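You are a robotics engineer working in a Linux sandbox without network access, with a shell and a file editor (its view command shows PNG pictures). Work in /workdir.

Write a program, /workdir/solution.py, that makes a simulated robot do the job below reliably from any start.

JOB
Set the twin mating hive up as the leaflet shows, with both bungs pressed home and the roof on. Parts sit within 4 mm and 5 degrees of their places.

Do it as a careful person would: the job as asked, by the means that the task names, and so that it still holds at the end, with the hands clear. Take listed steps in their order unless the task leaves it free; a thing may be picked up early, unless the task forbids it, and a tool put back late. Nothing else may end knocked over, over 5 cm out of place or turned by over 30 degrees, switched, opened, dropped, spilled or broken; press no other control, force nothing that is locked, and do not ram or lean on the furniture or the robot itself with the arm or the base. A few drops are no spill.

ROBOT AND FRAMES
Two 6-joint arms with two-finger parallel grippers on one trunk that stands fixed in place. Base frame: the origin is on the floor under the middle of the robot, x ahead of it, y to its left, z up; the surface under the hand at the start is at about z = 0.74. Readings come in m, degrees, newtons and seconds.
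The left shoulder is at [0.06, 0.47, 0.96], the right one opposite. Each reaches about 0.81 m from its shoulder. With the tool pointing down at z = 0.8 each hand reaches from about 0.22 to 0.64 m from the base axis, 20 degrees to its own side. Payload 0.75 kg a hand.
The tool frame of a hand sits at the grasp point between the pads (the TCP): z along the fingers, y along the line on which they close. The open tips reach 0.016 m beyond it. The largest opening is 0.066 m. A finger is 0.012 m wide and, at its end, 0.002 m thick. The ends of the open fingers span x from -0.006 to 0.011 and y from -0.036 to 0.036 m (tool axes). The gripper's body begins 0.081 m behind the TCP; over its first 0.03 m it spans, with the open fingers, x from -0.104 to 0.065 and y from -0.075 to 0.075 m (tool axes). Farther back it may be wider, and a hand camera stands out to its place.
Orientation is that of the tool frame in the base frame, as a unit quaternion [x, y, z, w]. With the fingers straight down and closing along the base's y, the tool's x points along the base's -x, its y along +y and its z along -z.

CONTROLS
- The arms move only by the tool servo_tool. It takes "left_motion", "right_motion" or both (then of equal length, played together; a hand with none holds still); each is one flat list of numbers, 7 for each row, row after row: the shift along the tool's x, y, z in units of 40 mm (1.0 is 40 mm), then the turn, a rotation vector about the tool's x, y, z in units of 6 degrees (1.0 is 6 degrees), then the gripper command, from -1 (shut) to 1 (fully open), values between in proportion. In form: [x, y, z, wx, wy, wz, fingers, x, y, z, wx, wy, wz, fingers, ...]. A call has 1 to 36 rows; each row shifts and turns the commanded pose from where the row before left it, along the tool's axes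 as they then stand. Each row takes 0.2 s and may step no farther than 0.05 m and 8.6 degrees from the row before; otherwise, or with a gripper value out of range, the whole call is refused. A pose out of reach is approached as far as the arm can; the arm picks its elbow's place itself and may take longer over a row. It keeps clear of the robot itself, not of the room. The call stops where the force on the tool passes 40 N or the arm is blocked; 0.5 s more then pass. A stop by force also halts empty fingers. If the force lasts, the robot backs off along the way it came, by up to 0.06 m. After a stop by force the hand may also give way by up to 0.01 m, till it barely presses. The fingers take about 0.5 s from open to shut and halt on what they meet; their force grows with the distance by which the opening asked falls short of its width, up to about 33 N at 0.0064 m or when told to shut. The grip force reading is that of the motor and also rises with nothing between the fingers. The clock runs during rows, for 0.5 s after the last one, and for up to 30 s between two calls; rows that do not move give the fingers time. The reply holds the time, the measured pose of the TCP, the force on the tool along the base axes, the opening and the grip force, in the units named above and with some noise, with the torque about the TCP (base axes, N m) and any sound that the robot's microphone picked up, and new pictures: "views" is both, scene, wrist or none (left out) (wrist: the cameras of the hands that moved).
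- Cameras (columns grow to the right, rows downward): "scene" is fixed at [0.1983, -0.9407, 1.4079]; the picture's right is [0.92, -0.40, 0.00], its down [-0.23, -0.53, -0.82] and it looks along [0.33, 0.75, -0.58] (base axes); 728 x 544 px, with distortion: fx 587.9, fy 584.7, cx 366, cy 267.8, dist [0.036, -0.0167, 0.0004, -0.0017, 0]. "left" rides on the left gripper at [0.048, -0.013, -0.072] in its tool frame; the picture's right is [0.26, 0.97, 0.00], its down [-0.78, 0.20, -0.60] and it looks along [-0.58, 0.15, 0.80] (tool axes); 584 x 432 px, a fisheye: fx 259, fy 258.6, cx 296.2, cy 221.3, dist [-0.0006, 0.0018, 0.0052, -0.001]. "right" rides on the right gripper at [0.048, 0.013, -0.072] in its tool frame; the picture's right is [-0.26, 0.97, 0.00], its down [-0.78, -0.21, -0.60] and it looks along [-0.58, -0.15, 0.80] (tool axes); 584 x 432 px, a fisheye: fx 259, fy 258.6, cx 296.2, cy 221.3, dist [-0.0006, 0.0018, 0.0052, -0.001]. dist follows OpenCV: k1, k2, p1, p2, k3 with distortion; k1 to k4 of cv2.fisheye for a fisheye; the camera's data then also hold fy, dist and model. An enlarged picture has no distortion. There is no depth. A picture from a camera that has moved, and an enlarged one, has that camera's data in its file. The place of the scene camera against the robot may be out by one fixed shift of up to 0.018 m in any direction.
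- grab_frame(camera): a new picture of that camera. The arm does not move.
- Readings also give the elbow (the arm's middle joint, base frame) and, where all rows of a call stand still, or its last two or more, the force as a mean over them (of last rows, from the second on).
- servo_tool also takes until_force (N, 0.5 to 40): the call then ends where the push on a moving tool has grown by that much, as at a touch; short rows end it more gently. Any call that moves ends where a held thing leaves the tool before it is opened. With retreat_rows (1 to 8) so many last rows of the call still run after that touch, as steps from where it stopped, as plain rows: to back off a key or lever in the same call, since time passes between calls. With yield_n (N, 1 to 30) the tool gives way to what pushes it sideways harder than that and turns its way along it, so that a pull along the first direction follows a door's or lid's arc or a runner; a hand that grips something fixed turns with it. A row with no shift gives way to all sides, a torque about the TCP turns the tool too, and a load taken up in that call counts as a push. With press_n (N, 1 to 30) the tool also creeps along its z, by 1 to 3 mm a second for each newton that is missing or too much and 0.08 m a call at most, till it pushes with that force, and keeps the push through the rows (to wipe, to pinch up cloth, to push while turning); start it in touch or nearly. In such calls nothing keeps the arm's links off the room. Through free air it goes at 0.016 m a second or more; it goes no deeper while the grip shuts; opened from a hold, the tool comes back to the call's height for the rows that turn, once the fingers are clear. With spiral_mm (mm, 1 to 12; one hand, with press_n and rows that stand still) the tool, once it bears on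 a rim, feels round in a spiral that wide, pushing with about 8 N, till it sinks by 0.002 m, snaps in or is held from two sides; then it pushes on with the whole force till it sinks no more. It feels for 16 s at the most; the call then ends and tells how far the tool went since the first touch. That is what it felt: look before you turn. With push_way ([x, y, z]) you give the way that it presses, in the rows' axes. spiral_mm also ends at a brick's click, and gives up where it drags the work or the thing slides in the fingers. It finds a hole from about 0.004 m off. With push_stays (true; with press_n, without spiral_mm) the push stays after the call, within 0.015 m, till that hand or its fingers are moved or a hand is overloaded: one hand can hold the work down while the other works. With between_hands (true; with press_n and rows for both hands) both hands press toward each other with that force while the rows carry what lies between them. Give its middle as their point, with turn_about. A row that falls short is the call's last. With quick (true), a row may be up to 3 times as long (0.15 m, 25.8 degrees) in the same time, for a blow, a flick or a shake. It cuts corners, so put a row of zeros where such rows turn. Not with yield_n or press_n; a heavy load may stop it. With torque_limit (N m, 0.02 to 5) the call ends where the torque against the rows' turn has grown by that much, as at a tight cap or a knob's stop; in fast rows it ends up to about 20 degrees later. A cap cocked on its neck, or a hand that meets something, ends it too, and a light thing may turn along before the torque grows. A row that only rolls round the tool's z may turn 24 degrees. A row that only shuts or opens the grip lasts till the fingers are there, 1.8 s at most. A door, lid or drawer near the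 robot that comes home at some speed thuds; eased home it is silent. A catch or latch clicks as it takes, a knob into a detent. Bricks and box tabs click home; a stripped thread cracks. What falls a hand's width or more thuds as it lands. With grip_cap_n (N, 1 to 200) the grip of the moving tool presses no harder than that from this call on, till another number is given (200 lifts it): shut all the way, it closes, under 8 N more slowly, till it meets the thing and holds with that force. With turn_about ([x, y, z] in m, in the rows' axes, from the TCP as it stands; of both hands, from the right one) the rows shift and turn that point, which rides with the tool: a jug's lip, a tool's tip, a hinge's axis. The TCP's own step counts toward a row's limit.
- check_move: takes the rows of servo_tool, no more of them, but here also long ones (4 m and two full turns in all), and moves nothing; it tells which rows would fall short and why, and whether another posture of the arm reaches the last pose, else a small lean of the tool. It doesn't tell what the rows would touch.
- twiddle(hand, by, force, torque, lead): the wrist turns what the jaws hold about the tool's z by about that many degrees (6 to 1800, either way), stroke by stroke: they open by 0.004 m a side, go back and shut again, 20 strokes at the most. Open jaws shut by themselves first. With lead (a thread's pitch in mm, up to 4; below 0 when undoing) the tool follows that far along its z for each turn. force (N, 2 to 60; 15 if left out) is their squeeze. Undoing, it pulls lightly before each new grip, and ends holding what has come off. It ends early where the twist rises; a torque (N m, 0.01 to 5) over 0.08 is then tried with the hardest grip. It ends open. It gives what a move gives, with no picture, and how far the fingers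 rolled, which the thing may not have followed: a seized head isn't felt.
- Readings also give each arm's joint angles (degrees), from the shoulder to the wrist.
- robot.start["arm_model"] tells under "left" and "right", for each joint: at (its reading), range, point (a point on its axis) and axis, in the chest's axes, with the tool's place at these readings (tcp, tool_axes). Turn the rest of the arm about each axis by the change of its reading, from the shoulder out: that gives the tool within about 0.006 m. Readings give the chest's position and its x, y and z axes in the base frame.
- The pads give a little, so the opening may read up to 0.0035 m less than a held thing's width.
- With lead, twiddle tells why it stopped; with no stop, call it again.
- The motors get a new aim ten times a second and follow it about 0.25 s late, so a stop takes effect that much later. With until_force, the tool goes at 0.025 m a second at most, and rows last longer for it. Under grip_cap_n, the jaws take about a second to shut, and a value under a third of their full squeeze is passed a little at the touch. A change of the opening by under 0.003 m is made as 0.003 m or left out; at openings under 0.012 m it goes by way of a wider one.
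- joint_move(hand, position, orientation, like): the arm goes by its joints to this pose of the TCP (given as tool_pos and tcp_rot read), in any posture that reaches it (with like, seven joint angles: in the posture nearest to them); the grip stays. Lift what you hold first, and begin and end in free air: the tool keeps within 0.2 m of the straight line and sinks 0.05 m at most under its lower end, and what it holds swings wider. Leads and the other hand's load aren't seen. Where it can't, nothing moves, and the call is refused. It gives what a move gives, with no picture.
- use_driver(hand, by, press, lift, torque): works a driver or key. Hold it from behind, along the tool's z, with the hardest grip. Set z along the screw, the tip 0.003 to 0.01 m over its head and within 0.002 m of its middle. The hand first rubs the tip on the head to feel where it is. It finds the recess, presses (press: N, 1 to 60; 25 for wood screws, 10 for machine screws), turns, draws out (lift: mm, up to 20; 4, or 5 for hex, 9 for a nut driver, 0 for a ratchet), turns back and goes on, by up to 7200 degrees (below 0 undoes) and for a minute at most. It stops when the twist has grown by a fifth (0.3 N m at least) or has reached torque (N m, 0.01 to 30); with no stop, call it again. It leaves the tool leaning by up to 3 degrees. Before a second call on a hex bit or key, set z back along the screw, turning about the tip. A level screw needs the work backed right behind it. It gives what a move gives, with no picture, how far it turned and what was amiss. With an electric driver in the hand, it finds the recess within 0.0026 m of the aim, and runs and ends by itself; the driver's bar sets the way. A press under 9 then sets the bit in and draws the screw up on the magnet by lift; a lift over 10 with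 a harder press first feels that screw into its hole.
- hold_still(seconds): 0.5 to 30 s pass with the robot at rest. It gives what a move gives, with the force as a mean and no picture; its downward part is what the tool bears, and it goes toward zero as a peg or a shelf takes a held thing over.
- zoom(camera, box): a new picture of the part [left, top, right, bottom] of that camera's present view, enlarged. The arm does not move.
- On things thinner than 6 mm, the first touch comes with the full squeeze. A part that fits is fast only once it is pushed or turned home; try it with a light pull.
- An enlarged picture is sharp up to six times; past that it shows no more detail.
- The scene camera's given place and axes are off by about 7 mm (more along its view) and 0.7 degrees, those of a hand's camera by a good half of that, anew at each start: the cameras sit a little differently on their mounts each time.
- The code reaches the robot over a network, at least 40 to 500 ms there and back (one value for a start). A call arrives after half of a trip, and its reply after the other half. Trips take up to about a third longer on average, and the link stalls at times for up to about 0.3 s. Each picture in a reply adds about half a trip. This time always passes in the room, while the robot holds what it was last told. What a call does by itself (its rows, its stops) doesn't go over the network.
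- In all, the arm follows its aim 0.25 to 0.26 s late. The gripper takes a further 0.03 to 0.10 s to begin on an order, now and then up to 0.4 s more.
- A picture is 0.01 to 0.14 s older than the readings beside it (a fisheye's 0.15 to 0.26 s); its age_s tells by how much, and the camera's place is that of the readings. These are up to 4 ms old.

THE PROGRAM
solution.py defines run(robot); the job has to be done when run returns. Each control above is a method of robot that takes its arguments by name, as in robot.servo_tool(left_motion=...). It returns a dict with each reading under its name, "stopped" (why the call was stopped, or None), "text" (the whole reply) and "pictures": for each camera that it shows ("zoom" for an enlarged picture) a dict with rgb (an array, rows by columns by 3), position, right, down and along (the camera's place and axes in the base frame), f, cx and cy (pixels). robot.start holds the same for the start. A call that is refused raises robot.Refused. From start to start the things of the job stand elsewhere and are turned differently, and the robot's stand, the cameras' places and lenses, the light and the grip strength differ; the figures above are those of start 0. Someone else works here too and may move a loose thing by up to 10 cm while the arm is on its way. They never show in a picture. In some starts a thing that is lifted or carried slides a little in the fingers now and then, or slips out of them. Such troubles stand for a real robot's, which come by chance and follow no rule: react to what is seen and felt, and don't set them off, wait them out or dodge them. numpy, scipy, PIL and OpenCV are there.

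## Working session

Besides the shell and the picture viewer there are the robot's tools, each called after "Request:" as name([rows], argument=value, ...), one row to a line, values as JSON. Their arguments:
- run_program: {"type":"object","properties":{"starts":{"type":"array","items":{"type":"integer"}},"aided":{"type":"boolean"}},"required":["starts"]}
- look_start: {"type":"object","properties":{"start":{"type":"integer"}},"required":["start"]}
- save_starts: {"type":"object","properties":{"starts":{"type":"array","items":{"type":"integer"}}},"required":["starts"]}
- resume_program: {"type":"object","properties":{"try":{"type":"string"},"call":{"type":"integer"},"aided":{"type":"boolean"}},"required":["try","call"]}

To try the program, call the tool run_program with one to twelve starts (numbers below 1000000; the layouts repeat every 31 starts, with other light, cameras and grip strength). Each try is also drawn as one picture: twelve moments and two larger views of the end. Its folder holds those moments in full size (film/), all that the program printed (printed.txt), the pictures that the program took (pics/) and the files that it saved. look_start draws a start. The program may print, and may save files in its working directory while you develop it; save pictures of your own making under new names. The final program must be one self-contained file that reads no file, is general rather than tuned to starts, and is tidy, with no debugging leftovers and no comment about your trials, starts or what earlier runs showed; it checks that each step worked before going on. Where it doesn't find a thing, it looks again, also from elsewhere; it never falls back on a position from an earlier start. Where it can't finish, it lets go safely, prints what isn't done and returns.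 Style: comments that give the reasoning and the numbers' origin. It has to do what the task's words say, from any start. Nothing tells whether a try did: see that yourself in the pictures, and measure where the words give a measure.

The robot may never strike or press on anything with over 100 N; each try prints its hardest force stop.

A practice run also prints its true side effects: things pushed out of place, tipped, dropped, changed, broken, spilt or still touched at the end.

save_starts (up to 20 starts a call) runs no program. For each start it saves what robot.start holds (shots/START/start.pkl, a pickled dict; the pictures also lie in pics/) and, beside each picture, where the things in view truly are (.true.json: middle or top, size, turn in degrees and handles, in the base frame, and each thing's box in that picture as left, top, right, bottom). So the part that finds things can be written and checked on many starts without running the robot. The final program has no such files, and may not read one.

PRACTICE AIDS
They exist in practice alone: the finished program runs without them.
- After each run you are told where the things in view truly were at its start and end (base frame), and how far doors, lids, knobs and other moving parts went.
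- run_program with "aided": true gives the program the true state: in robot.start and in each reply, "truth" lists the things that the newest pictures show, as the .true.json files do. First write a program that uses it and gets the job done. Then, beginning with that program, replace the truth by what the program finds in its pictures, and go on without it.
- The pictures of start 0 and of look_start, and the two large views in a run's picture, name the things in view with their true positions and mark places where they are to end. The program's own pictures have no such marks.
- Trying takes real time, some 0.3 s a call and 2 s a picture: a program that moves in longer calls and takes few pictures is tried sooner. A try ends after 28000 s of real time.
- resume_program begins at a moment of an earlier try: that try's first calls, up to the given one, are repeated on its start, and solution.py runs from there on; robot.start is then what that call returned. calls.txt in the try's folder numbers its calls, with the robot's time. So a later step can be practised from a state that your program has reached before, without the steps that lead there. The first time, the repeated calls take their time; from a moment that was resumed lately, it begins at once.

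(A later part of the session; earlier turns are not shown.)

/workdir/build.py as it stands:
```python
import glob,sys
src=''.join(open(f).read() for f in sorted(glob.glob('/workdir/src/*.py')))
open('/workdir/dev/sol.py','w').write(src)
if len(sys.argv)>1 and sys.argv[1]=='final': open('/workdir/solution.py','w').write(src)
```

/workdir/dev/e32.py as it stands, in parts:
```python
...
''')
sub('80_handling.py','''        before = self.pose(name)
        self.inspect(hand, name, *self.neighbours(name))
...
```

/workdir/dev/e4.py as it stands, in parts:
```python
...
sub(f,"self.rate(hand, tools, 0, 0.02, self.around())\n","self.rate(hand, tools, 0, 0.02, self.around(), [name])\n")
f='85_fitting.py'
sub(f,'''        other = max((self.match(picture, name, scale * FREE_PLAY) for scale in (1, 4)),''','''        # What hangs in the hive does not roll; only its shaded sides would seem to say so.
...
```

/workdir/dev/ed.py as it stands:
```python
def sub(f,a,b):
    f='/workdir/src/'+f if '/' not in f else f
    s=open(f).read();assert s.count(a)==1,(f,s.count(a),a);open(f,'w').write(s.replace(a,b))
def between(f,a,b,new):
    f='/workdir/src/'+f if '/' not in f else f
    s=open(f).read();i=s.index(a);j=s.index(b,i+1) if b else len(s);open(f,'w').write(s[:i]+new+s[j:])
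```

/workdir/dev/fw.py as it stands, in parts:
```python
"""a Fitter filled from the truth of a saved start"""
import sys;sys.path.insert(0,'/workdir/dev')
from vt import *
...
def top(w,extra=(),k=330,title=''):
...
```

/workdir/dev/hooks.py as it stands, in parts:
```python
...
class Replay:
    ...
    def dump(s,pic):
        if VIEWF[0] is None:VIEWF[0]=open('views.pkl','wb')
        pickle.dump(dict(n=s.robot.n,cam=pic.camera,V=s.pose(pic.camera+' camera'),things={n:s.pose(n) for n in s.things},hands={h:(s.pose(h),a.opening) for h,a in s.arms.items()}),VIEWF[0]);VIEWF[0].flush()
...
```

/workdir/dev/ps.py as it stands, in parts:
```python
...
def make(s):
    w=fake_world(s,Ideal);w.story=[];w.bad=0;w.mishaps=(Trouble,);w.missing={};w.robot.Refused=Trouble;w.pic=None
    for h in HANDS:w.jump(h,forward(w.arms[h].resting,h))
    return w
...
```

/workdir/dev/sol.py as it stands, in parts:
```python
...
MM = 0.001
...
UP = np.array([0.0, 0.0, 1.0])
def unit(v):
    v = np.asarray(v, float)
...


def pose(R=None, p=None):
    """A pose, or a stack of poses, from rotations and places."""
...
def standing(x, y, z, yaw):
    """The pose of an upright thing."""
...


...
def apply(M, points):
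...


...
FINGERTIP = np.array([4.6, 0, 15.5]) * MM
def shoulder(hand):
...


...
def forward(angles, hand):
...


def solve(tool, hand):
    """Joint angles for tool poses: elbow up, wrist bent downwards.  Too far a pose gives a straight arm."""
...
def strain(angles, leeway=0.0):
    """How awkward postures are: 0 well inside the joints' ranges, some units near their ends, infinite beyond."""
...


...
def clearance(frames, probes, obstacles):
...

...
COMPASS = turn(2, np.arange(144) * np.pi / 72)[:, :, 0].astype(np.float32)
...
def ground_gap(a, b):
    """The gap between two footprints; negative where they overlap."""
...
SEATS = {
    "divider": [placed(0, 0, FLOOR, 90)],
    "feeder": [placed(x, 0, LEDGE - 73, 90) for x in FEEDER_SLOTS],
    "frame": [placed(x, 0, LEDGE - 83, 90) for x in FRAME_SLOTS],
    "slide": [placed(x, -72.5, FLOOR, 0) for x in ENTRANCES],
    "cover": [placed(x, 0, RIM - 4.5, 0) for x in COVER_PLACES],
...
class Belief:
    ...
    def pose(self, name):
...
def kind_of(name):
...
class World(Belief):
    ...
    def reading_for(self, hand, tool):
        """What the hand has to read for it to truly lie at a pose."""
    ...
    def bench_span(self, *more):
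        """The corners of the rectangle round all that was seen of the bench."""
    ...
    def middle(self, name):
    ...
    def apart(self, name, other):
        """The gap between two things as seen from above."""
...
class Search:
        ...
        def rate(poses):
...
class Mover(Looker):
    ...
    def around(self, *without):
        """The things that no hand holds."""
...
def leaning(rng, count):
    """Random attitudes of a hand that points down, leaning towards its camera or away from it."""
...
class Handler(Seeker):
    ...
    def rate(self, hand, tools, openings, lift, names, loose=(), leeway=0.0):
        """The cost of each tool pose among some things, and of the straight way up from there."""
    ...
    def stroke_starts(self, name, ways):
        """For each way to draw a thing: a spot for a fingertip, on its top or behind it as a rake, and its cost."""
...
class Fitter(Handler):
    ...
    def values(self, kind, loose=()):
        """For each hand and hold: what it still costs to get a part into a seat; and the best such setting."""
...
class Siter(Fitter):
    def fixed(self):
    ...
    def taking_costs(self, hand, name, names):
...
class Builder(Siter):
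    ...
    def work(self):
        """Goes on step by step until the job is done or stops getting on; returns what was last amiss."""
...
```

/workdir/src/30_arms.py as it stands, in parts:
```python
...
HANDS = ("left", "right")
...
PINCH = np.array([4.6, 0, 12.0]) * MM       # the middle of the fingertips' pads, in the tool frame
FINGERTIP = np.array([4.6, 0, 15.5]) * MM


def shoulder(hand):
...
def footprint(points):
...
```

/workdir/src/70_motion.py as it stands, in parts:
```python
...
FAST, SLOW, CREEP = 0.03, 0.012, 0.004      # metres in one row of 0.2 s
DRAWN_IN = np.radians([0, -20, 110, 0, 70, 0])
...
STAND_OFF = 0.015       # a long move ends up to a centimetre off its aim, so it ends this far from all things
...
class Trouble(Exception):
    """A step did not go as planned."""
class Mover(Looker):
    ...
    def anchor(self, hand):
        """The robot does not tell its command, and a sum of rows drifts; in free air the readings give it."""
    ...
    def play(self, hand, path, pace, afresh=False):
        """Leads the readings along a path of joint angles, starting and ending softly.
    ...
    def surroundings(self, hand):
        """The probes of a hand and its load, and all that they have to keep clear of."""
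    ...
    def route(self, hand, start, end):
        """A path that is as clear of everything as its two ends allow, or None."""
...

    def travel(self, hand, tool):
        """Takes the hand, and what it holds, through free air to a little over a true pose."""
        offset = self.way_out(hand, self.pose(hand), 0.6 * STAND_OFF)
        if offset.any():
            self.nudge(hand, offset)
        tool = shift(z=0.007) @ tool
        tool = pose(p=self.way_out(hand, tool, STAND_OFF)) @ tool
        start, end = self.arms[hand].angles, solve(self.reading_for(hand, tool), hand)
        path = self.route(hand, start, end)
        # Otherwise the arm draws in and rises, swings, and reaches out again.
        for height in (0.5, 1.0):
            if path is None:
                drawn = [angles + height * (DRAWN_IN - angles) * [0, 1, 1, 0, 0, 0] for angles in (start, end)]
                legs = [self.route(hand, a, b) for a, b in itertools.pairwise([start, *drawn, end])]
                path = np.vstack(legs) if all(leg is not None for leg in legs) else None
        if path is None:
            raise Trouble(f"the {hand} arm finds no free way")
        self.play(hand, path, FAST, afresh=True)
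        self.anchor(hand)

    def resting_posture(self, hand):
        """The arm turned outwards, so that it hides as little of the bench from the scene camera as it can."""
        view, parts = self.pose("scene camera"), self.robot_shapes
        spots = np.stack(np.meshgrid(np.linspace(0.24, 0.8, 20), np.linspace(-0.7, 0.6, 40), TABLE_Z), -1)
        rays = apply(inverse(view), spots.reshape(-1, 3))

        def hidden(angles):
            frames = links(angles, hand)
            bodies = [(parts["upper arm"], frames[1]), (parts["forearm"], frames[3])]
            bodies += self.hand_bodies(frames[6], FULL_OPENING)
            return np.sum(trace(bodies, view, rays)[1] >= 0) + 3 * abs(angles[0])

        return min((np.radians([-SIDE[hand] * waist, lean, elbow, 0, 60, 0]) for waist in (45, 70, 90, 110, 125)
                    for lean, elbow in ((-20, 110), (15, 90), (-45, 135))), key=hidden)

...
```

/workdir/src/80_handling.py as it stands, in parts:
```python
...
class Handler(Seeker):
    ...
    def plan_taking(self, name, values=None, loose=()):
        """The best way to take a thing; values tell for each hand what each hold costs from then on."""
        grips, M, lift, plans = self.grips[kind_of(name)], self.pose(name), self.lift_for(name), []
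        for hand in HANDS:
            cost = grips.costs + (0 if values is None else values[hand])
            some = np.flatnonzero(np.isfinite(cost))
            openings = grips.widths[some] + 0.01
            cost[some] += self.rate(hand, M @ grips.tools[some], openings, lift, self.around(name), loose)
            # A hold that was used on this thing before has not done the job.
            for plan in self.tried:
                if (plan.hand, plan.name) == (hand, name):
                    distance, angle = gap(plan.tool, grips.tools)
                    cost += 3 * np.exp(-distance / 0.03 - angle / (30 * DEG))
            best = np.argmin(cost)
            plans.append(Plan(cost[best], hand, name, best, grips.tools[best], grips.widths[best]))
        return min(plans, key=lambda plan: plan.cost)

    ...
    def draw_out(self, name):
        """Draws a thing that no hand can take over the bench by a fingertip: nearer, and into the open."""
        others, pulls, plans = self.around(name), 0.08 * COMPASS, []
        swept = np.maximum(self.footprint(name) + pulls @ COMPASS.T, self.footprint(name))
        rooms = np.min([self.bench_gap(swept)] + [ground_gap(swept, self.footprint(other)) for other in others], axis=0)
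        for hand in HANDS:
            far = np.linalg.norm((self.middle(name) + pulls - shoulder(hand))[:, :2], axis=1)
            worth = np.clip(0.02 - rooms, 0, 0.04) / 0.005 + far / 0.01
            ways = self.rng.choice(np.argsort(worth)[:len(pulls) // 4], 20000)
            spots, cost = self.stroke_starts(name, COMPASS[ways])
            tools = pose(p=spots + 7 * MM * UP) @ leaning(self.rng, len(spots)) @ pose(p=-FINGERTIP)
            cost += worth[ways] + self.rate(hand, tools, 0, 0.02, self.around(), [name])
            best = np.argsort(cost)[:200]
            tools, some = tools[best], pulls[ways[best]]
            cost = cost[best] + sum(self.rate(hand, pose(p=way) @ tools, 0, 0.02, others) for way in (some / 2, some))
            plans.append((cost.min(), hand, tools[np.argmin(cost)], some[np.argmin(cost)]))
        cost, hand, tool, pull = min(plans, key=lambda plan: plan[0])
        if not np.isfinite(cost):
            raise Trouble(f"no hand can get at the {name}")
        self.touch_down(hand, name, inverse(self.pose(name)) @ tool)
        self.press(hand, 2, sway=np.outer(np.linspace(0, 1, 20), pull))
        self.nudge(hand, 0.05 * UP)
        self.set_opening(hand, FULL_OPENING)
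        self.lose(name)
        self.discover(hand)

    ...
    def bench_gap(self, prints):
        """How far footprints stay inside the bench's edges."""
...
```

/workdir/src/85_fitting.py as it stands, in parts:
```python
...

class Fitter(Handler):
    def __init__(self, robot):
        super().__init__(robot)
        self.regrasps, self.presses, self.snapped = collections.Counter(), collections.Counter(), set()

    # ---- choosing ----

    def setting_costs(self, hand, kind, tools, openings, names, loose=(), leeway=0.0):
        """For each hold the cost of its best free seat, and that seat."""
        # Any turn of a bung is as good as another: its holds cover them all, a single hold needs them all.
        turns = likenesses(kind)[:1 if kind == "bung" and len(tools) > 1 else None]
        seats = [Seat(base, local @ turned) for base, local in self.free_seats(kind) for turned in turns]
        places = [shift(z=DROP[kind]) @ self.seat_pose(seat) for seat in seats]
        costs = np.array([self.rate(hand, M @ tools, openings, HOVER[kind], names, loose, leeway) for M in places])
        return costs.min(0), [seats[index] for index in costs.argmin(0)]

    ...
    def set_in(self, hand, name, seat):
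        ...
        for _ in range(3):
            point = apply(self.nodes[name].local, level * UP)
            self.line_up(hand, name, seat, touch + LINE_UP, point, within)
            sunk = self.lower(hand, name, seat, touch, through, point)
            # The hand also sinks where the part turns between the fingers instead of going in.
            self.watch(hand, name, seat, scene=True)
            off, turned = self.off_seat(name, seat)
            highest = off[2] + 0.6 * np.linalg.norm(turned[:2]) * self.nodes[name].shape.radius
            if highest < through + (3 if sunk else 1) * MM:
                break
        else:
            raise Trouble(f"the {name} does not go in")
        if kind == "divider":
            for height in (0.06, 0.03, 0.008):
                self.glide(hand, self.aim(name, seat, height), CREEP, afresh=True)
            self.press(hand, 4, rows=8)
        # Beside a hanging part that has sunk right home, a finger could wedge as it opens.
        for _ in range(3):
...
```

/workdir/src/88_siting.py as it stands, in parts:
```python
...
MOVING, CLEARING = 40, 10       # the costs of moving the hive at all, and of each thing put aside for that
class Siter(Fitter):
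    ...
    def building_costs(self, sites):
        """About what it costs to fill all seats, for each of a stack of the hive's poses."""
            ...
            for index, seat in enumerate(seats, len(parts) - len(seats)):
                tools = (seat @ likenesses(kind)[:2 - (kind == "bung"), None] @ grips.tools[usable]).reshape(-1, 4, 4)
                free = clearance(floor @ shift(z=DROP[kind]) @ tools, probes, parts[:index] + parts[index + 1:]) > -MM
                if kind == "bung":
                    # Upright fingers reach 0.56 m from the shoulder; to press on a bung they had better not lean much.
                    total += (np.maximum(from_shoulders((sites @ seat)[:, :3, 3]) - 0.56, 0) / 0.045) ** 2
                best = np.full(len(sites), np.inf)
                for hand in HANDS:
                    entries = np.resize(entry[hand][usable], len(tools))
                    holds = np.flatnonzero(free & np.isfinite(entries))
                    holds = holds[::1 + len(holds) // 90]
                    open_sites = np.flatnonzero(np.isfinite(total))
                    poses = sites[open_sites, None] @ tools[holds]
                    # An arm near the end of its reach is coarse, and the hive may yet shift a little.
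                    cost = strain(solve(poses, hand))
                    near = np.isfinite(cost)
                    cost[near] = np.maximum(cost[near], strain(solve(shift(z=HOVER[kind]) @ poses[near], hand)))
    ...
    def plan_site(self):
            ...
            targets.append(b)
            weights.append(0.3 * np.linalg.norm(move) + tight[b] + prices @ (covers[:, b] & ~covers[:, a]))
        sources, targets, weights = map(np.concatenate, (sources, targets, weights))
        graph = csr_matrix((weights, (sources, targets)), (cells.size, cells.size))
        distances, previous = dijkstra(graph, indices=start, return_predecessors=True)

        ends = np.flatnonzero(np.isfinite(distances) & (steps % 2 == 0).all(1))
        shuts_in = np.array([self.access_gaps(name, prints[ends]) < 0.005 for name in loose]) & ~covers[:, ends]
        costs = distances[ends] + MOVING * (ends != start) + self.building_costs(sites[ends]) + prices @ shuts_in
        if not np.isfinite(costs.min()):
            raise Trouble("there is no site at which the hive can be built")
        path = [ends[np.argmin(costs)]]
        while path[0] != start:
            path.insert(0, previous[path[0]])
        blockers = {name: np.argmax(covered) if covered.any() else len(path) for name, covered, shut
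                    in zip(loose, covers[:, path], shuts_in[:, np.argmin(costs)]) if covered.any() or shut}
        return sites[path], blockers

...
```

```bash
cd /workdir && cat dev/ed.py && cat > /tmp/e1.py <<'EOF'
import sys;sys.path.insert(0,'/workdir/dev')
from ed import *
sub('85_fitting.py','''class Fitter(Handler):
''','''def blindness(kind, tools):
    """The cost of a poor view: a slide hides its runners from a camera that is less than 30 mm in front of it."""
    lack = np.maximum(apply(tools, HAND_CAMERA)[..., 1] + 0.03, 0)
    return np.minimum((lack / 0.012) ** 2, 10) * (kind == "slide")


class Fitter(Handler):
''')
sub('85_fitting.py','''        return costs.min(0), [seats''','''        return costs.min(0) + blindness(kind, tools), [seats''')
sub('85_fitting.py','''            if highest < through + (3 if sunk else 1) * MM:
''','''            # A slide can also go down in front of its runners, which stand out by 6.5 mm.
            beside = kind == "slide" and np.linalg.norm(off[:2]) > 3.3 * MM
            if highest < through + (3 if sunk else 1) * MM and not beside:
''')
sub('30_arms.py','''FINGERTIP = np.array([4.6, 0, 15.5]) * MM
''','''FINGERTIP = np.array([4.6, 0, 15.5]) * MM
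HAND_CAMERA = np.array([48, 0, -72]) * MM
''')
sub('88_siting.py','''np.resize(entry[hand][usable], len(tools))''','''np.resize((entry[hand] + blindness(kind, grips.tools))[usable], len(tools))''')
sub('88_siting.py','''        costs = distances[ends] + MOVING * (ends != start) + self.building_costs(sites[ends]) + prices @ shuts_in
''','''        costs = distances[ends] + MOVING * (ends != start) + self.building_costs(sites[ends]) + prices @ shuts_in
        # A slide that falls from its entrance has to land on the bench.
        entrances = footprint(apply(sites[ends], np.array(SEATS["slide"])[:, :3, 3]))
        costs += (np.maximum(0.09 - self.bench_gap(entrances), 0) / 0.02) ** 2
''')
sub('80_handling.py','''        for hand in HANDS:
            far = np''','''        brink = self.bench_gap(swept) < min(0.03, self.bench_gap(self.footprint(name)) - MM)
        for hand in HANDS:
            far = np''')
sub('80_handling.py','''/ 0.005 + far / 0.01
''','''/ 0.005 + far / 0.01 + np.where(brink, np.inf, 0)
''')
EOF
python /tmp/e1.py && python build.py && cd dev && cat fw.py | head -50
```

```text
def sub(f,a,b):
    f='/workdir/src/'+f if '/' not in f else f
    s=open(f).read();assert s.count(a)==1,(f,s.count(a),a);open(f,'w').write(s.replace(a,b))
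def between(f,a,b,new):
    f='/workdir/src/'+f if '/' not in f else f
    s=open(f).read();i=s.index(a);j=s.index(b,i+1) if b else len(s);open(f,'w').write(s[:i]+new+s[j:])
"""a Fitter filled from the truth of a saved start"""
import sys;sys.path.insert(0,'/workdir/dev')
from vt import *
from hooks import *
def fake_world(s,cls=None):
    r,truth,_=shot(s);R=Fake();R.start=r;R.truth=truth;R.n=0;w=(cls or Fitter)(R);cnt=collections.Counter()
    for k,M in true_things(truth):
        cnt[k]+=1;n=k if k in('hive','roof','divider','rack','divider stand','slide stand') else f'{k} {cnt[k]}'
        w.put(n,M,spread(1,1),FREE_PLAY)
    d=w.pose('divider')[:3,3] if 'divider' in w.things else np.array([.355,.3,0]);w.dx,w.dy=d[0]-.355,d[1]-.252
    w.put('leaflet',standing(.72+w.dx,w.dy-.15,.74,0),spread(1,1),FREE_PLAY)
    w.put('flask',standing(.885+w.dx,w.dy-.6,.74,0),spread(1,1),FREE_PLAY)
    g=BENCH_GRID;w.bench_seen=(g[...,0]>.22+w.dx)&(g[...,0]<.95+w.dx)&(g[...,1]>-.69+w.dy)&(g[...,1]<.5+w.dy)
    return w
def top(w,extra=(),k=330,title=''):
    im=np.full((int(.8*k),int(1.4*k),3),255,np.uint8);P=lambda p:np.rint(np.c_[(.7-p[:,1])*k,(.95-p[:,0])*k]).astype(np.int32)
    for p in P(BENCH_GRID[w.bench_seen]):
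        if 0<=p[1]<im.shape[0] and 0<=p[0]<im.shape[1]:im[p[1]-2:p[1]+2,max(p[0]-2,0):p[0]+2]=(250,225,220)
    col={'hive':(0,140,0),'slide':(200,160,0),'bung':(150,80,0),'feeder':(90,90,255),'cover':(200,120,40),'roof':(90,90,90)}
    for n,M,c in [(n,w.pose(n),col.get(kind_of(n),(0,0,0))) for n in w.things]+[(n,M,(255,0,255)) for n,M in extra]:
        sh=w.shapes[kind_of(n)];cv2.polylines(im,[cv2.convexHull(P(apply(M,sh.hull)))],True,c,1)
        if n=='hive':cv2.line(im,*map(tuple,P(apply(M,np.array([[-.1,-.085,0],[.1,-.085,0]])))),c,3)
    cv2.putText(im,title,(4,14),0,.5,(0,0,0),1);return im
if __name__=='__main__':
    from ov import sheet
    ims=[]
    for s in range(20):
        w=fake_world(s);o=[]
        for n in w.things:
            if kind_of(n) in SEATS:
                c=min(w.taking_costs(h,n).min() for h in HANDS)
                if c>5:o.append(f'{n} {c:.0f} '+f1(w.pose(n)[:2,3],2))
        print(s,len(w.things),o);ims.append(top(w,k=265,title=str(s)))
    sheet(ims)
```

```bash
cd /workdir && cat src/20_shapes.py
```

```text
# ---------------------------------------------------------------------------------------------
# The things' shapes, as unions of convex pieces.  All sizes are in mm; they were measured by
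# fitting the pieces' edges to enlarged pictures taken from several sides.
# ---------------------------------------------------------------------------------------------

TABLE_Z = 0.74
# The bench's edges shift against the robot by some centimetres; it surely covers this much.
SURE_BENCH = np.array([[0.26, -0.6], [0.92, 0.52]])
BENCH, GREEN, WOOD, BROWN, CORK, WAX, WHITE, YELLOW, SLATE, METAL, DARK, OTHER, BLUE = range(13)


def block(x0, x1, y0, y1, z0, z1, paint, bevel=(0, 0)):
    """A box; bevel takes so much off its top at x0 and at x1, and twice as much off its sides."""
    side = [(x0, z0), (x1, z0), (x0, z1 - 2 * bevel[0]), (x0 + bevel[0], z1),
            (x1, z1 - 2 * bevel[1]), (x1 - bevel[1], z1)]
    return prism(side, y0, y1, paint)


def prism(outline, y0, y1, paint):
    """A convex outline in x and z, drawn out along y."""
    return [(np.array([(x, y, z) for x, z in outline for y in (y0, y1)], float), paint)]


def drum(rings, paint, sides=24):
    """A round piece from its (radius, height) rings."""
    angles = np.arange(sides) * 2 * np.pi / sides
    return [(np.array([(r * np.cos(a), r * np.sin(a), z) for r, z in rings for a in angles]), paint)]


def mirrored(pieces, axes):
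    """The pieces together with their mirror images along the named axes."""
    for axis in axes:
        flip = np.where(np.arange(3) == "xyz".index(axis), -1, 1)
        pieces = pieces + [(corners * flip, paint) for corners, paint in pieces]
    return pieces


def shifted(pieces, x=0, y=0, z=0):
    return [(corners + [x, y, z], paint) for corners, paint in pieces]


class Shape:
    """Convex pieces, prepared for ray casting, for edge matching and for distance queries."""

    def __init__(self, pieces, solid=None, edges=None):
        planes, owner, paints, spans = [], [], [], []
        for index, (corners, paint) in enumerate(pieces):
            hull = ConvexHull(corners)
            faces = hull.equations[np.unique(hull.equations.round(4) + 0.0, axis=0, return_index=True)[1]]
            corners = corners[hull.vertices]
            on = abs(corners @ faces[:, :3].T + faces[:, 3]) < 1e-3
            # Two corners that share two faces span an edge.
            spans += [sorted((tuple(corners[i]), tuple(corners[j])))
                      for i, j in zip(*np.nonzero(np.triu(on.astype(int) @ on.T >= 2, 1)))]
            planes.append(faces)
            owner += [index] * len(faces)
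            paints += [paint] * len(faces)
        planes = np.vstack(planes)
        self.normals, self.offsets = planes[:, :3], -planes[:, 3] * MM
        self.owner, self.paints = np.array(owner), np.array(paints)
        self.starts = np.flatnonzero(np.diff(self.owner, prepend=-1))

        # Every edge gets a point each millimetre; those buried between pieces can never be seen.
        points, tangents = [np.zeros((0, 3))], [np.zeros((0, 3))]
        for a, b in np.array(spans if edges is None else edges):
            count = max(1, round(np.linalg.norm(b - a)))
            points.append(a + np.outer((np.arange(count) + 0.5) / count, b - a))
            tangents.append(np.tile(unit(b - a), (count, 1)))
        points, tangents = np.vstack(points), np.vstack(tangents)
        across = unit(np.cross(tangents, [0.48, 0.6, 0.64]))
        ring = [np.cos(a) * across + np.sin(a) * np.cross(tangents, across) for a in np.arange(8) * np.pi / 4]
        exposed = ~np.all([self.contains((points + 0.2 * d) * MM) for d in ring], axis=0)
        keep = np.sort(np.unique(points[exposed].round(1), axis=0, return_index=True)[1])
        self.points, self.tangents = points[exposed][keep] * MM, tangents[exposed][keep]
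        # Golden-ratio ranks: the points below any rank lie evenly along every edge.
        self.ranks = np.arange(len(keep)) * 0.6180339887 % 1

        # Probes, some 20 mm apart along the edges, stand for the thing where it may bump into others.
        probes = [np.linspace(a, b, 2 + int(np.linalg.norm(b - a) / 20)) for a, b in np.array(spans)]
        self.probes = np.unique(np.vstack(probes).round(1), axis=0) * MM

        # Samples lie inside the pieces, the more in one the larger it is.
        rng, sizes = np.random.default_rng(0), np.array([ConvexHull(corners).area for corners, _ in pieces])
        self.samples = np.array([rng.dirichlet(np.full(len(pieces[i][0]), 2 / len(pieces[i][0]))) @ pieces[i][0] * MM
                                 for i in rng.choice(len(pieces), 80, p=sizes / sizes.sum())])

        self.pieces = pieces
        every = np.vstack([corners for corners, _ in pieces]) * MM
        hull = ConvexHull(every)
        self.hull = every[hull.vertices]
        # It lies steady on those facets of its hull over which its weight hangs; likelier on the larger ones.
        volumes = [ConvexHull(corners).volume for corners, _ in pieces]
        weight = np.average([corners.mean(0) * MM for corners, _ in pieces], 0, volumes)
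        triangles, ups = every[hull.simplices] - weight, -hull.equations[:, :3]
        areas = np.einsum("ijk,ik->ij", np.cross(triangles, np.roll(triangles, 1, 1)), ups)
        steady = abs(areas.sum(1)) > 0.999 * abs(areas).sum(1)
        odds = (ups[steady] @ ups.T > 0.999) @ abs(areas.sum(1))
        level = unit(triangles[:, 1] - triangles[:, 0])
        self.rests, self.rest_odds = np.stack([level, np.cross(ups, level), ups], 1)[steady], odds / odds.sum()
        self.low, self.high = every.min(0), every.max(0)
        self.centre, self.radius = (self.low + self.high) / 2, np.linalg.norm(self.high - self.low) / 2
        self.corners = np.array(list(itertools.product(*zip(self.low, self.high))))
        solid = [corners * MM for corners, _ in solid or pieces]
        self.box_middles = np.array([(c.max(0) + c.min(0)) / 2 for c in solid], np.float32)
        self.box_halves = np.array([(c.max(0) - c.min(0)) / 2 for c in solid], np.float32)

    def contains(self, points):
        outside = points @ self.normals.T - self.offsets
        return (np.maximum.reduceat(outside, self.starts, axis=1) < 0).any(1)

    def cast(self, origin, rays):
        """Inverse distance (0 for a miss) and face of the first hit of rays from one origin.

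        The inverse distance to a plane is linear in the ray, so one product gives them all: a
        ray is inside a piece behind its last front plane and before its first back plane.
        """
        room = self.offsets - self.normals @ origin
        room[abs(room) < 1e-9] = 1e-9
        front = room < 0
        seen = np.add.reduceat(front, self.starts)[self.owner] > 0
        slopes = (self.normals / room[:, None]).astype(np.float32)
        rays = rays.astype(np.float32).T
        faces, backs = np.flatnonzero(front), np.flatnonzero(~front & seen)
        if not len(faces):
            return np.zeros(rays.shape[1]), np.zeros(rays.shape[1], int)
        first = np.flatnonzero(np.diff(self.owner[faces], prepend=-1))
        back_first = np.flatnonzero(np.diff(self.owner[backs], prepend=-1))
        entries, exits = slopes[faces] @ rays, slopes[backs] @ rays
        best, face = np.zeros(rays.shape[1], np.float32), np.zeros(rays.shape[1], int)
        for a, b, c, d in zip(first, [*first[1:], len(faces)], back_first, [*back_first[1:], len(backs)]):
            enter = entries[a:b].min(0)
            hit = np.flatnonzero((enter > best) & (enter > exits[c:d].max(0)))
            best[hit], face[hit] = enter[hit], faces[a + entries[a:b, hit].argmin(0)]
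        return best, face

    def distance(self, points):
        """Distance of points from the thing's solid boxes; negative inside."""
        best = np.full(len(points), np.inf, np.float32)
        points = np.ascontiguousarray(points.T, np.float32)
        for middle, half in zip(self.box_middles, self.box_halves):
            beyond = abs(points - middle[:, None]) - half[:, None]
            outside = np.sqrt((np.maximum(beyond, 0) ** 2).sum(0))
            np.minimum(best, outside + np.minimum(beyond.max(0), 0), out=best)
        return best


# The hive's frame: x along its length, the front with the entrances towards -y, z = 0 below.
FRAME_SLOTS, FEEDER_SLOTS = (-59, -24, 24, 59), (-95.5, 95.5)
ENTRANCES, COVER_PLACES = (-60, 60), (-62.5, 62.5)
FLOOR, LEDGE, RIM = 10, 102, 115
# Things that come on a stand are looked for together with it.
GROUPS = {"full rack": [("rack", (0, 0, 0))] + [("frame", (0, y, 14)) for y in (-72, -24, 24, 72)],
          "standing divider": [("divider stand", (0, 0, 0)), ("divider", (0, 0, 8))]}


def make_shapes():
    runner = block(21, 26, -76, -72, FLOOR, 42, METAL) + block(16, 26, -78.5, -76, FLOOR, 42, METAL)
    liner = (block(3.5, 134, 60, 67, FLOOR, LEDGE, WOOD) + block(111.5, 134, 60, 67, LEDGE, RIM, WOOD, (2, 0))
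             + sum((block(a, b, 60, 67, LEDGE, RIM, WOOD, (2, 2))
                    for a, b in ((3.5, 12), (36, 47), (71, 79.5))), []))
    floor = block(-134, 134, -92, 72, 0, FLOOR, GREEN)
    ends = mirrored(block(122, 134, -60, 60, FLOOR, RIM, GREEN) + block(134, 149, -60, 60, 86, 100, GREEN), "x")
    hive = Shape(
        floor + ends + mirrored(liner, "xy") + mirrored(shifted(mirrored(runner, "x"), ENTRANCES[1]), "x")
        + mirrored(block(-134, 134, 67, 72, FLOOR, RIM, GREEN) + block(-3.5, 3.5, 64, 67, FLOOR, RIM, WOOD), "y"),
        floor + ends + mirrored(block(-134, 134, 60, 72, FLOOR, RIM, GREEN), "y")
        + mirrored(shifted(mirrored(block(16, 26, -78.5, -72, FLOOR, 42, METAL), "x"), ENTRANCES[1]), "x"))

    top_bar = block(-66, 66, -11, 11, 83, 90, WOOD)
    frame = Shape(top_bar + block(-46, 46, -7, 7, 0, 6, WOOD) + block(-46, 46, -0.8, 0.8, 6, 83, WAX)
                  + mirrored(block(46, 52, -9, 9, 0, 83, WOOD), "x"))

    lugs = mirrored(block(52, 66, -15, 15, 73, 80, WHITE), "x")
    feeder = Shape(lugs + block(-52, 52, -16, 16, 0, 2.5, WHITE)
                   + mirrored(block(-52, 52, 13.5, 16, 2.5, 80, WHITE), "y")
                   + mirrored(block(49.5, 52, -13.5, 13.5, 2.5, 80, WHITE), "x"),
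                   lugs + block(-52, 52, -16, 16, 0, 80, WHITE))

    # The slide's back lies in y = 0; its tab stands out towards -y.
    tab = block(-6, 6, -23.3, -3, 37, 55, YELLOW)
    slide = Shape(tab + block(-20, 20, -3, 0, 26, 55, YELLOW)
                  + mirrored(prism([(13, 0), (18, 0), (20, 2), (20, 26), (13, 26)], -3, 0, YELLOW), "x")
                  + sum((block(-13, 13, -3, 0, z, z + 3.1, YELLOW) for z in (4.3, 11.55, 18.8)), []),
                  tab + block(-20, 20, -3, 0, 0, 55, YELLOW))

    board = block(-61.2, 61.2, -70.5, 70.5, 4.5, 10, WOOD) + mirrored(
        block(40, 52, -50, 50, 10, 23.5, WOOD) + block(48.5, 56.5, -58, 58, 0, 4.5, WOOD), "x")
    shapes = {
        "hive": hive, "frame": frame, "feeder": feeder, "slide": slide,
        "divider": Shape(block(-63.5, 63.5, -3, 3, 0, 104, BROWN)),
        "cover": Shape(board + drum([(12.5, 9.9), (12.5, 10.05)], BROWN), board),
        "bung": Shape(drum([(11.5, 0), (12, 6)], CORK) + drum([(17.5, 6), (17.5, 19)], CORK)),
        "roof": Shape(block(-145, 145, -83, 83, 0, 46, GREEN) + block(-145, 145, -83, 83, 46, 47, SLATE)
                      + block(-60, 60, -10, 10, 47, 69, WOOD)),
        "rack": Shape(block(-69, 69, -98, 98, 0, 8, BROWN) + mirrored(block(56, 68, 74, 90, 8, 84, BROWN), "xy")
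                      + mirrored(block(56, 68, -90, 90, 84, 97, BROWN), "x")),
        "divider stand": Shape(block(-50, 50, -12, 12, 0, 8, BROWN)
                               + mirrored(block(-35, 35, 3.5, 11.5, 8, 28.5, BROWN), "y")),
        "slide stand": Shape(block(-41, 41, -39, 39, 0, 8, BROWN) + mirrored(
            block(19, 28, -22, 22, 8, 28.5, BROWN) + block(32.5, 41, -22, 22, 8, 28.5, BROWN), "x")),
        "leaflet": Shape(prism([(0, 2), (150, 266), (153, 264), (4, 2)], -203, 203, WHITE)
                         + block(0, 195, -203, 203, 0, 2, WHITE),
                         sum((block(15 * i, 195, -203, 203, 0, 26.6 * (i + 1), WHITE) for i in range(10)), [])),
        "flask": Shape(drum([(38, 0), (38, 190), (32, 204)], BLUE) + drum([(33, 204), (33, 258)], DARK)),
    }
    for whole, parts in GROUPS.items():
        shapes[whole] = Shape(sum((shifted(shapes[kind].pieces, *place) for kind, place in parts), []))
    return shapes
```

```bash
cd /workdir/dev && (timeout 560 python ps.py 0 1 2 3 4 5 6 7 8 9 > /tmp/ps_a.txt 2>&1 & O=/workdir/v/b.png timeout 560 python ps.py 10 11 12 13 14 15 16 17 18 19 > /tmp/ps_b.txt 2>&1 & wait); cat /tmp/ps_a.txt /tmp/ps_b.txt | sed -E 's/set[0-9]+\/[0-9]+ ?/s /g; s/[LR]:(divider|frame[0-9]|feeder[0-9])\[[0-9]+\] s //g' | cut -c1-420
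```

```text
0 None 85s L:feeder1[2] down(0.65 0.33) L:cover1[3] down(0.32 0.14) R:cover2[4] down(0.71 -0.52) DRAGr12(0.40 -0.07)-164 R:slide2[12] pass s R:slide1[13] pass s R:cover2[2] s L:cover1[3] s R:bung1[1] s t6 R:bung2[2] s t4 R:roof[1] s 
Traceback (most recent call last):
  File "/workdir/dev/ps.py", line 51, in <module>
    try:r=w.work()
          ~~~~~~^^
  File "/workdir/dev/sol.py", line 2922, in work
    if not self.step():
           ~~~~~~~~~^^
  File "/workdir/dev/ps.py", line 36, in step
    was=s.sited;r=super().step()
                  ~~~~~~~~~~~~^^
  File "/workdir/dev/sol.py", line 2875, in step
    self.sited = self.fetch(self.next_kind()) if self.sited else not self.move_hive()
                 ~~~~~~~~~~^^^^^^^^^^^^^^^^^^
  File "/workdir/dev/sol.py", line 2438, in fetch
    self.pick_up(min(plans, key=lambda plan: plan.cost))
                 ~~~^^^^^^^^^^^^^^^^^^^^^^^^^^^^^^^^^^^
ValueError: min() iterable argument is empty
10 FAILED 64s L:cover1[3] down(0.40 0.54) L:cover2[5] down(0.71 0.52) DRAGl8(0.45 0.06)-106 R:slide1[10] pass s R:slide2[10] pass s L:cover1[2] s L:cover2[3] s R:bung2[2] s t9 TROUBLE no hand can get at the bung 1 !! TROUBLE no hand can get at the bung 1 !! TROUBLE no hand can get at the bung 1 !! TROUBLE no hand can get at the bung 1
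11 None 84s R:cover2[3] down(0.59 -0.29) L:cover1[4] down(0.33 0.39) DRAGr16(0.42 -0.07)-119 R:slide1[3] s R:slide2[10] pass s R:cover2[2] s L:cover1[2] s R:bung2[1] s t4 R:bung1[2] TROUBLE the right arm finds no free way !! TROUBLE the right arm finds no free way !! down(0.51 -0.18) R:bung1[2] s t10 R:roof[1] s 
12 None 43s L:feeder2[14] pass s L:frame1[12] pass s L:frame2[13] pass s R:slide1[2] s R:slide2[15] pass s R:cover2[2] s R:cover1[2] s R:bung1[1] s t6 R:bung2[2] s t20 R:roof[1] s 
13 None 53s L:feeder2[20] down(0.59 0.48) L:feeder2[13] pass s L:frame1[12] pass s R:slide1[9] pass s R:slide2[11] pass s L:cover1[2] s R:cover2[2] s R:bung2[2] s t17 R:bung1[18] down(0.36 -0.02) L:bung1[1] s t17 R:roof[1] s 
14 None 71s L:cover1[4] down(0.49 0.59) L:cover2[5] down(0.69 0.56) DRAGl16(0.39 0.05)178 L:slide2[6] s R:slide1[10] pass s L:cover1[2] s L:cover2[3] s R:bung1[1] s t1 R:bung2[2] s t5 R:roof[1] s 
15 None 79s L:cover1[4] down(0.40 0.43) R:cover2[6] down(0.37 -0.55) DRAGl12(0.44 0.01)-173 DRAGr7(0.44 -0.02)-128 L:feeder1[4] TROUBLE the left arm finds no free way !! TROUBLE the left arm finds no free way !! down(0.67 0.45) R:slide2[15] pass s R:slide1[19] pass s L:cover1[2] s R:cover2[13] pass s R:bung1[1] s t1 R:bung2[2] s t14 R:roof[1] s 
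16 None 72s L:cover1[3] down(0.36 0.18) L:cover2[5] down(0.38 0.44) DRAGr12(0.44 -0.03)-7 L:feeder1[24] down(0.59 0.43) L:feeder1[13] pass s R:slide1[2] s R:slide2[18] pass pass s L:cover2[2] s L:cover1[2] s R:bung1[1] s t1 R:bung2[2] s t14 R:roof[2] s 
17 None 65s L:cover1[4] down(0.31 0.49) R:cover2[5] down(0.31 -0.48) DRAGl11(0.41 0.01)-123 R:slide1[11] pass s R:slide2[14] pass s L:cover1[2] s R:cover2[12] pass s R:bung2[1] s t2 R:bung1[2] s t4 R:roof[1] s 
```

```bash
cd /workdir/dev && cat > t50.py <<'EOF'
import sys,pickle
from ps import *
class I2(Ideal):
    def travel(s,h,tool):
        try:super().travel(h,tool)
        except Trouble as e:
            print('NOWAY',h,s.arms[h].load,'from',f1(np.degrees(s.arms[h].angles),0),'to',f1(np.degrees(solve(tool,h)),0),f1(s.pose(h)[:3,3],3),f1(tool[:3,3],3))
            pickle.dump((s.nodes,s.things,s.arms,s.cov,s.seated,h,tool),open(f'/tmp/noway_{sys.argv[1]}.pkl','wb'));raise StopIteration
    def draw_out(s,n):
        print('DRAW',n,f1(s.pose(n)[:3,3],3),f1(s.bench_span().ravel(),2),{k:round(float(s.apart(n,k)),3) for k in s.around(n) if s.apart(n,k)<.1})
        super().draw_out(n)
import ps;ps.Ideal=I2
w=make(int(sys.argv[1]))
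try:w.work()
except StopIteration:pass
print(' '.join(w.story)[-200:])
cv2.imwrite(f'/tmp/top_{sys.argv[1]}.png',top(w,k=500))
EOF
(python t50.py 10 > /tmp/a10 2>&1 & python t50.py 11 > /tmp/a11 2>&1 & python t50.py 15 > /tmp/a15 2>&1 & wait); cat /tmp/a10 /tmp/a11 /tmp/a15 | cut -c1-300
```

```text
DRAW bung 1 (0.699 0.157 0.740) (0.27 -0.54 0.99 0.64) {'rack': 0.077, 'leaflet': 0.054}
DRAW bung 1 (0.699 0.157 0.740) (0.27 -0.54 0.99 0.64) {'rack': 0.077, 'leaflet': 0.054}
DRAW bung 1 (0.699 0.157 0.740) (0.27 -0.54 0.99 0.64) {'rack': 0.077, 'leaflet': 0.054}
DRAW bung 1 (0.699 0.157 0.740) (0.27 -0.54 0.99 0.64) {'rack': 0.077, 'leaflet': 0.054}
ver2[3] set85/23 R:bung2[2] set57/22 t9 TROUBLE no hand can get at the bung 1 !! TROUBLE no hand can get at the bung 1 !! TROUBLE no hand can get at the bung 1 !! TROUBLE no hand can get at the bung 1
NOWAY right bung 1 from (23 53 67 41 69 69) to (38 42 63 39 65 98) (0.501 -0.153 0.785) (0.449 -0.026 0.910)
e4[2] set70/30 L:frame3[3] set56/38 L:frame2[4] set64/30 L:frame1[4] set57/30 R:slide1[3] set91/23 R:slide2[10] pass set94/30 R:cover2[2] set75/30 L:cover1[2] set77/30 R:bung2[1] set92/7 t4 R:bung1[2]
NOWAY left feeder 1 from (-10 45 63 24 72 -94) to (-44 37 57 3 64 -7) (0.608 0.452 0.854) (0.498 0.055 0.960)
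L:cover1[4] down(0.40 0.43) R:cover2[6] down(0.37 -0.55) DRAGl12(0.44 0.01)-173 DRAGr7(0.44 -0.02)-128 L:divider[1] set81/38 L:feeder1[4]
```

```bash
cd /workdir/dev && python -c "
import cv2,numpy as np
ims=[cv2.imread(f'/tmp/top_{s}.png') for s in (10,11,15)]
cv2.imwrite('/workdir/v/a.png',np.vstack([np.hstack(ims[:2]),np.hstack([ims[2],ims[2]*0+255])]))"; ls ../runs | grep -E "start(10|41|11|42|15|46)$"
```

```text
010_start15
014_start10
015_start10
016_start10
022_start11
030_start41
031_start42
032_start46
```

View /workdir/v/a.png

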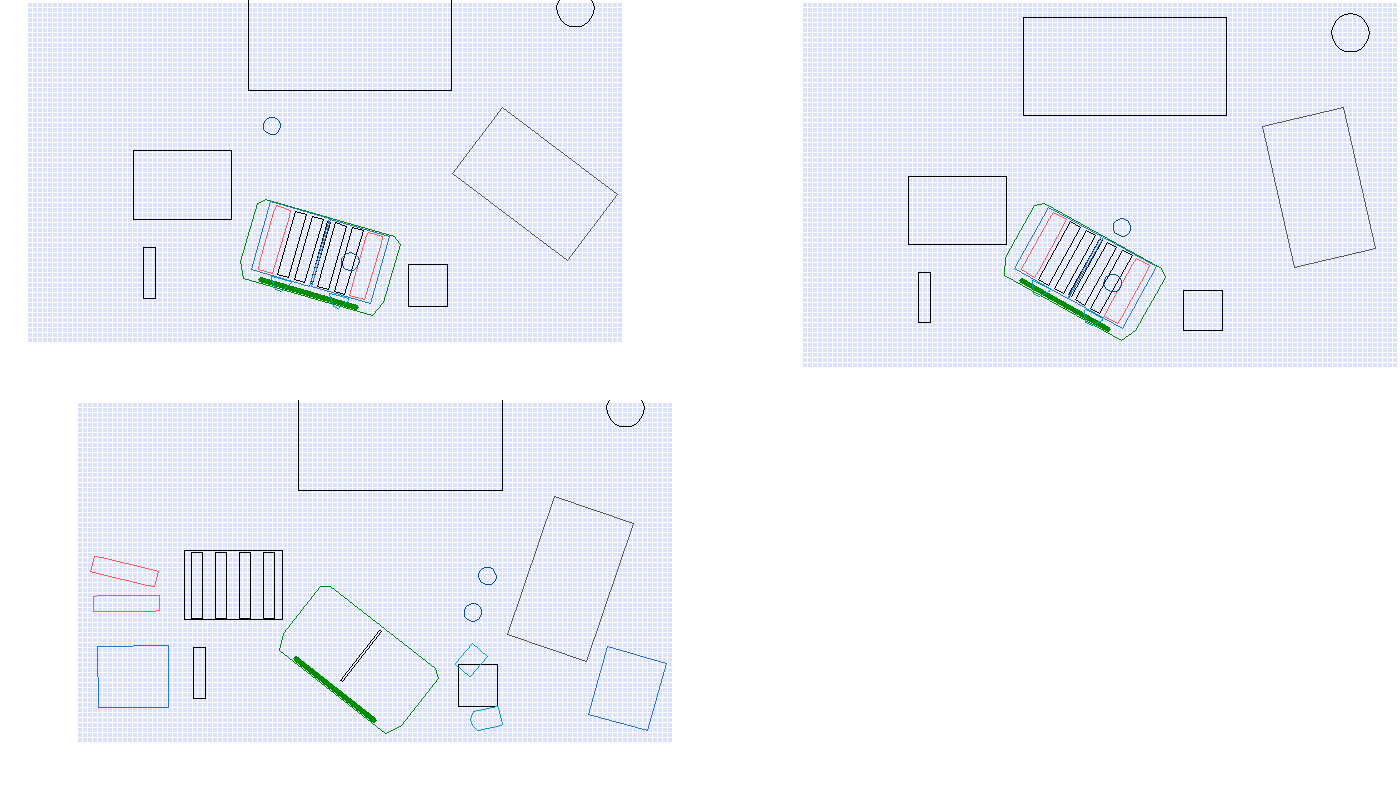

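```bash
cd /workdir/dev && ./hl 030_start41 | cut -c1-1500; grep -n "bung" ../runs/030_start41/log.txt | grep -E "TAKE|DRAW" | cut -c1-200 | head
```

```text
030_start41 #32L:cover2 putdown #53L:cover1 putdown #75L:hive haul #107L:divider set ~ OK. #139L:feeder1 set OK. #169L:feeder2 set OK. #200L:frame3 set OK. #231L:frame4 set ~ OK. #256L:frame1 set OK. #285L:frame2 set ~ ~ OK. #315R:slide1 pass #326L:slide1 set ~ OK. #365R:slide2 pass #376L:slide2 set OK. OK. #416L:cover2 set OK. #441L:cover1 [#446 cover 1 is not where it was] seek drawout touch ~ #468L:cover1 set OK. #499R:bung2 set ~ OK. touch <snap> OK. #551L:bung1 set OK. touch <snap> OK. #603R:roof set OK. END real 2043 cpu 206 MEM 547.356
```

```bash
cd /workdir/dev && cat > t51.py <<'EOF'
from ps import *
w=make(10)
n='bung 1';print(w.pose(n)[:3,3],w.pose('hive')[:3,3])
def show():
  for h in HANDS:
    print(h,'none',w.taking_costs(h,n,[]).min().round(1),{k:w.taking_costs(h,n,[k]).min().round(1) for k in ('rack','hive','leaflet')},'all',w.taking_costs(h,n,w.fixed()).min())
show()
w.nodes['hive'].local=standing(.45,.06,.74,-106*DEG);show()
v=w.values('bung')[0]
print({h:np.isfinite(v[h]).mean() for h in HANDS})
EOF
python t51.py
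```

```text
[0.7  0.16 0.74] [0.56 0.06 0.74]
left none 3.4 {'rack': np.float64(inf), 'hive': np.float64(inf), 'leaflet': np.float64(3.4)} all inf
right none inf {'rack': np.float64(inf), 'hive': np.float64(inf), 'leaflet': np.float64(inf)} all inf
left none 3.4 {'rack': np.float64(inf), 'hive': np.float64(4.1), 'leaflet': np.float64(3.4)} all inf
right none inf {'rack': np.float64(inf), 'hive': np.float64(inf), 'leaflet': np.float64(inf)} all infTraceback (most recent call last):
  File "/workdir/dev/t51.py", line 9, in <module>
    v=w.values('bung')[0]
      ~~~~~~~~^^^^^^^^
  File "/workdir/dev/sol.py", line 2399, in values
    costs, seats = self.setting_costs(hand, kind, tools, openings, names, loose)
                   ~~~~~~~~~~~~~~~~~~^^^^^^^^^^^^^^^^^^^^^^^^^^^^^^^^^^^^^^^^^^^
  File "/workdir/dev/sol.py", line 2390, in setting_costs
    return costs.min(0) + blindness(kind, tools), [seats[index] for index in costs.argmin(0)]
           ~~~~~~~~~^^^
    return umr_minimum(a, axis, None, out, keepdims, initial, where)
ValueError: zero-size array to reduction operation minimum which has no identity
```

```bash
cd /workdir/dev && ./hl 016_start10 | cut -c1-1500; cat > t52.py <<'EOF'
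from ps import *
w=make(10)
n='bung 1'
w.nodes['hive'].local=standing(.45,.06,.74,-106*DEG)
for k in list(w.things):
    if kind_of(k) in('frame','cover','feeder','slide','divider'):w.things.remove(k)
print({k:f1(w.pose(k)[:3,3],3) for k in w.things})
s=w;name=n
others, pulls, plans = s.around(name), 0.08 * COMPASS, []
swept = np.maximum(s.footprint(name) + pulls @ COMPASS.T, s.footprint(name))
rooms = np.min([s.bench_gap(swept)] + [ground_gap(swept, s.footprint(other)) for other in others], axis=0)
for hand in ['left']:
    far = np.linalg.norm((s.middle(name) + pulls - shoulder(hand))[:, :2], axis=1)
    worth = np.clip(0.02 - rooms, 0, 0.04) / 0.005 + far / 0.01
    ways = s.rng.choice(np.argsort(worth)[:len(pulls) // 4], 20000)
    spots, cost = s.stroke_starts(name, COMPASS[ways]);print(np.isfinite(cost).mean())
    tools = pose(p=spots + 7 * MM * UP) @ leaning(s.rng, len(spots)) @ pose(p=-FINGERTIP)
    for names in ([],['rack'],['leaflet'],['hive'],s.around()):
        c=cost+s.rate(hand, tools, 0, 0.02, names, [name]);print(names,np.isfinite(c).sum(),c.min())
    cost += worth[ways] + s.rate(hand, tools, 0, 0.02, s.around(), [name])
    best = np.argsort(cost)[:200]
    tools, some = tools[best], pulls[ways[best]]
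    print([np.isfinite(cost[best]+s.rate(hand, pose(p=way) @ tools, 0, 0.02, others)).sum() for way in (some / 2, some)])
EOF
python t52.py
```

```text
016_start10 leftC:1 rightB:1 rightR:
{'hive': '(0.450 0.060 0.740)', 'divider stand': '(0.405 0.402 0.740)', 'rack': '(0.580 0.335 0.740)', 'slide stand': '(0.380 -0.155 0.740)', 'roof': '(0.583 -0.369 0.740)', 'bung 1': '(0.699 0.157 0.740)', 'bung 2': '(0.583 -0.156 0.740)', 'leaflet': '(0.770 0.000 0.740)', 'flask': '(0.935 -0.450 0.740)'}
1.0
[] 535 5.534691142862776
['rack'] 126 6.15432224674868
['leaflet'] 535 5.534691142862776
['hive'] 237 11.413281463248815
['hive', 'divider stand', 'rack', 'slide stand', 'roof', 'bung 1', 'bung 2', 'leaflet', 'flask'] 15 23.303660977674564
[np.int64(1), np.int64(0)]
```

```bash
cd /workdir && cat > /tmp/e2.py <<'EOF'
import sys;sys.path.insert(0,'/workdir/dev')
from ed import *
between('70_motion.py','''        start, end = self.arms[hand].angles, solve(self.reading_for(hand, tool), hand)
''','''    def resting_posture(''','''        start, end = self.arms[hand].angles, solve(self.reading_for(hand, tool), hand)
        for stations in self.detours(hand, start, end):
            legs = [self.route(hand, a, b) for a, b in itertools.pairwise([start, *stations, end])]
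            if all(leg is not None for leg in legs):
                self.play(hand, np.vstack(legs), FAST, afresh=True)
                return self.anchor(hand)
        raise Trouble(f"the {hand} arm finds no free way")

''')
sub('70_motion.py','''    def travel(self, hand, tool):
''','''    def detours(self, hand, start, end):
        """Lists of postures by which to go from one to another, the plainest first."""
        yield []
        # The arm draws in and rises, swings, and reaches out again.
        for share in (0.5, 1.0):
            yield [angles + share * (DRAWN_IN - angles) * [0, 1, 1, 0, 0, 0] for angles in (start, end)]
        # Failing that, it goes by any two postures in free air, over the two ends.
        stations = []
        for angles in (start, end):
            found = solve(pose(p=self.rng.normal(0.1 * UP, 0.05, (400, 3))) @ forward(angles, hand), hand)
            free = clearance(forward(found, hand), *self.surroundings(hand)) > STAND_OFF
            stations.append(found[free & np.isfinite(strain(found))][:25])
        yield from zip(*stations)

    def travel(self, hand, tool):
''')
between('80_handling.py','''        others, pulls, plans = self.around(name), 0.08 * COMPASS, []
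''','''        cost, hand, tool, pull = min(''','''        others, plans = self.around(name), []
        pulls = np.multiply.outer((0.03, 0.05, 0.08), COMPASS).reshape(-1, 3)
        swept = np.maximum(self.footprint(name) + pulls @ COMPASS.T, self.footprint(name))
        rooms = np.min([self.bench_gap(swept)] + [ground_gap(swept, self.footprint(other)) for other in others], axis=0)
        brink = self.bench_gap(swept) < min(0.03, self.bench_gap(self.footprint(name)) - MM)
        for hand in HANDS:
            far = np.linalg.norm((self.middle(name) + pulls - shoulder(hand))[:, :2], axis=1)
            worth = np.clip(0.02 - rooms, 0, 0.04) / 0.005 + far / 0.01 + np.where(brink, np.inf, 0)
            ways = self.rng.choice(np.argsort(worth)[:len(pulls) // 4], 40000)
            spots, cost = self.stroke_starts(name, unit(pulls[ways]))
            tools = pose(p=spots + 7 * MM * UP) @ leaning(self.rng, len(spots)) @ pose(p=-FINGERTIP)
            cost += worth[ways] + self.rate(hand, tools, 0, 0.02, self.around(), [name])
            best = np.argsort(cost)[:1000]
            tools, some = tools[best], pulls[ways[best]]
            cost = cost[best] + sum(self.rate(hand, pose(p=way) @ tools, 0, 0.02, others) for way in (some / 2, some))
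            plans.append((cost.min(), hand, tools[np.argmin(cost)], some[np.argmin(cost)]))
''')
EOF
python /tmp/e2.py && python build.py && cd dev && (python t50.py 10 > /tmp/a10 2>&1 & python t50.py 11 > /tmp/a11 2>&1 & python t50.py 15 > /tmp/a15 2>&1 & wait); cat /tmp/a10 /tmp/a11 /tmp/a15 | cut -c1-300
```

```text
DRAW bung 1 (0.699 0.157 0.740) (0.27 -0.54 0.99 0.64) {'rack': 0.077, 'leaflet': 0.054}
DRAW bung 1 (0.699 0.157 0.740) (0.27 -0.54 0.99 0.64) {'rack': 0.077, 'leaflet': 0.054}
DRAW bung 1 (0.699 0.157 0.740) (0.27 -0.54 0.99 0.64) {'rack': 0.077, 'leaflet': 0.054}
DRAW bung 1 (0.699 0.157 0.740) (0.27 -0.54 0.99 0.64) {'rack': 0.077, 'leaflet': 0.054}
ver2[3] set85/23 R:bung2[2] set57/22 t9 TROUBLE no hand can get at the bung 1 !! TROUBLE no hand can get at the bung 1 !! TROUBLE no hand can get at the bung 1 !! TROUBLE no hand can get at the bung 1
6/38 L:frame2[4] set64/30 L:frame1[4] set57/30 R:slide1[3] set91/23 R:slide2[10] pass set94/30 R:cover2[2] set75/30 L:cover1[2] set77/30 R:bung2[1] set92/7 t4 R:bung1[2] set65/38 t10 R:roof[1] set56/0
] set70/30 L:frame1[4] set62/23 R:slide2[15] pass set119/53 R:slide1[19] pass set91/30 L:cover1[2] set54/30 R:cover2[13] pass set108/60 R:bung1[1] set76/8 t2 R:bung2[2] set52/30 t12 R:roof[1] set58/15
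```

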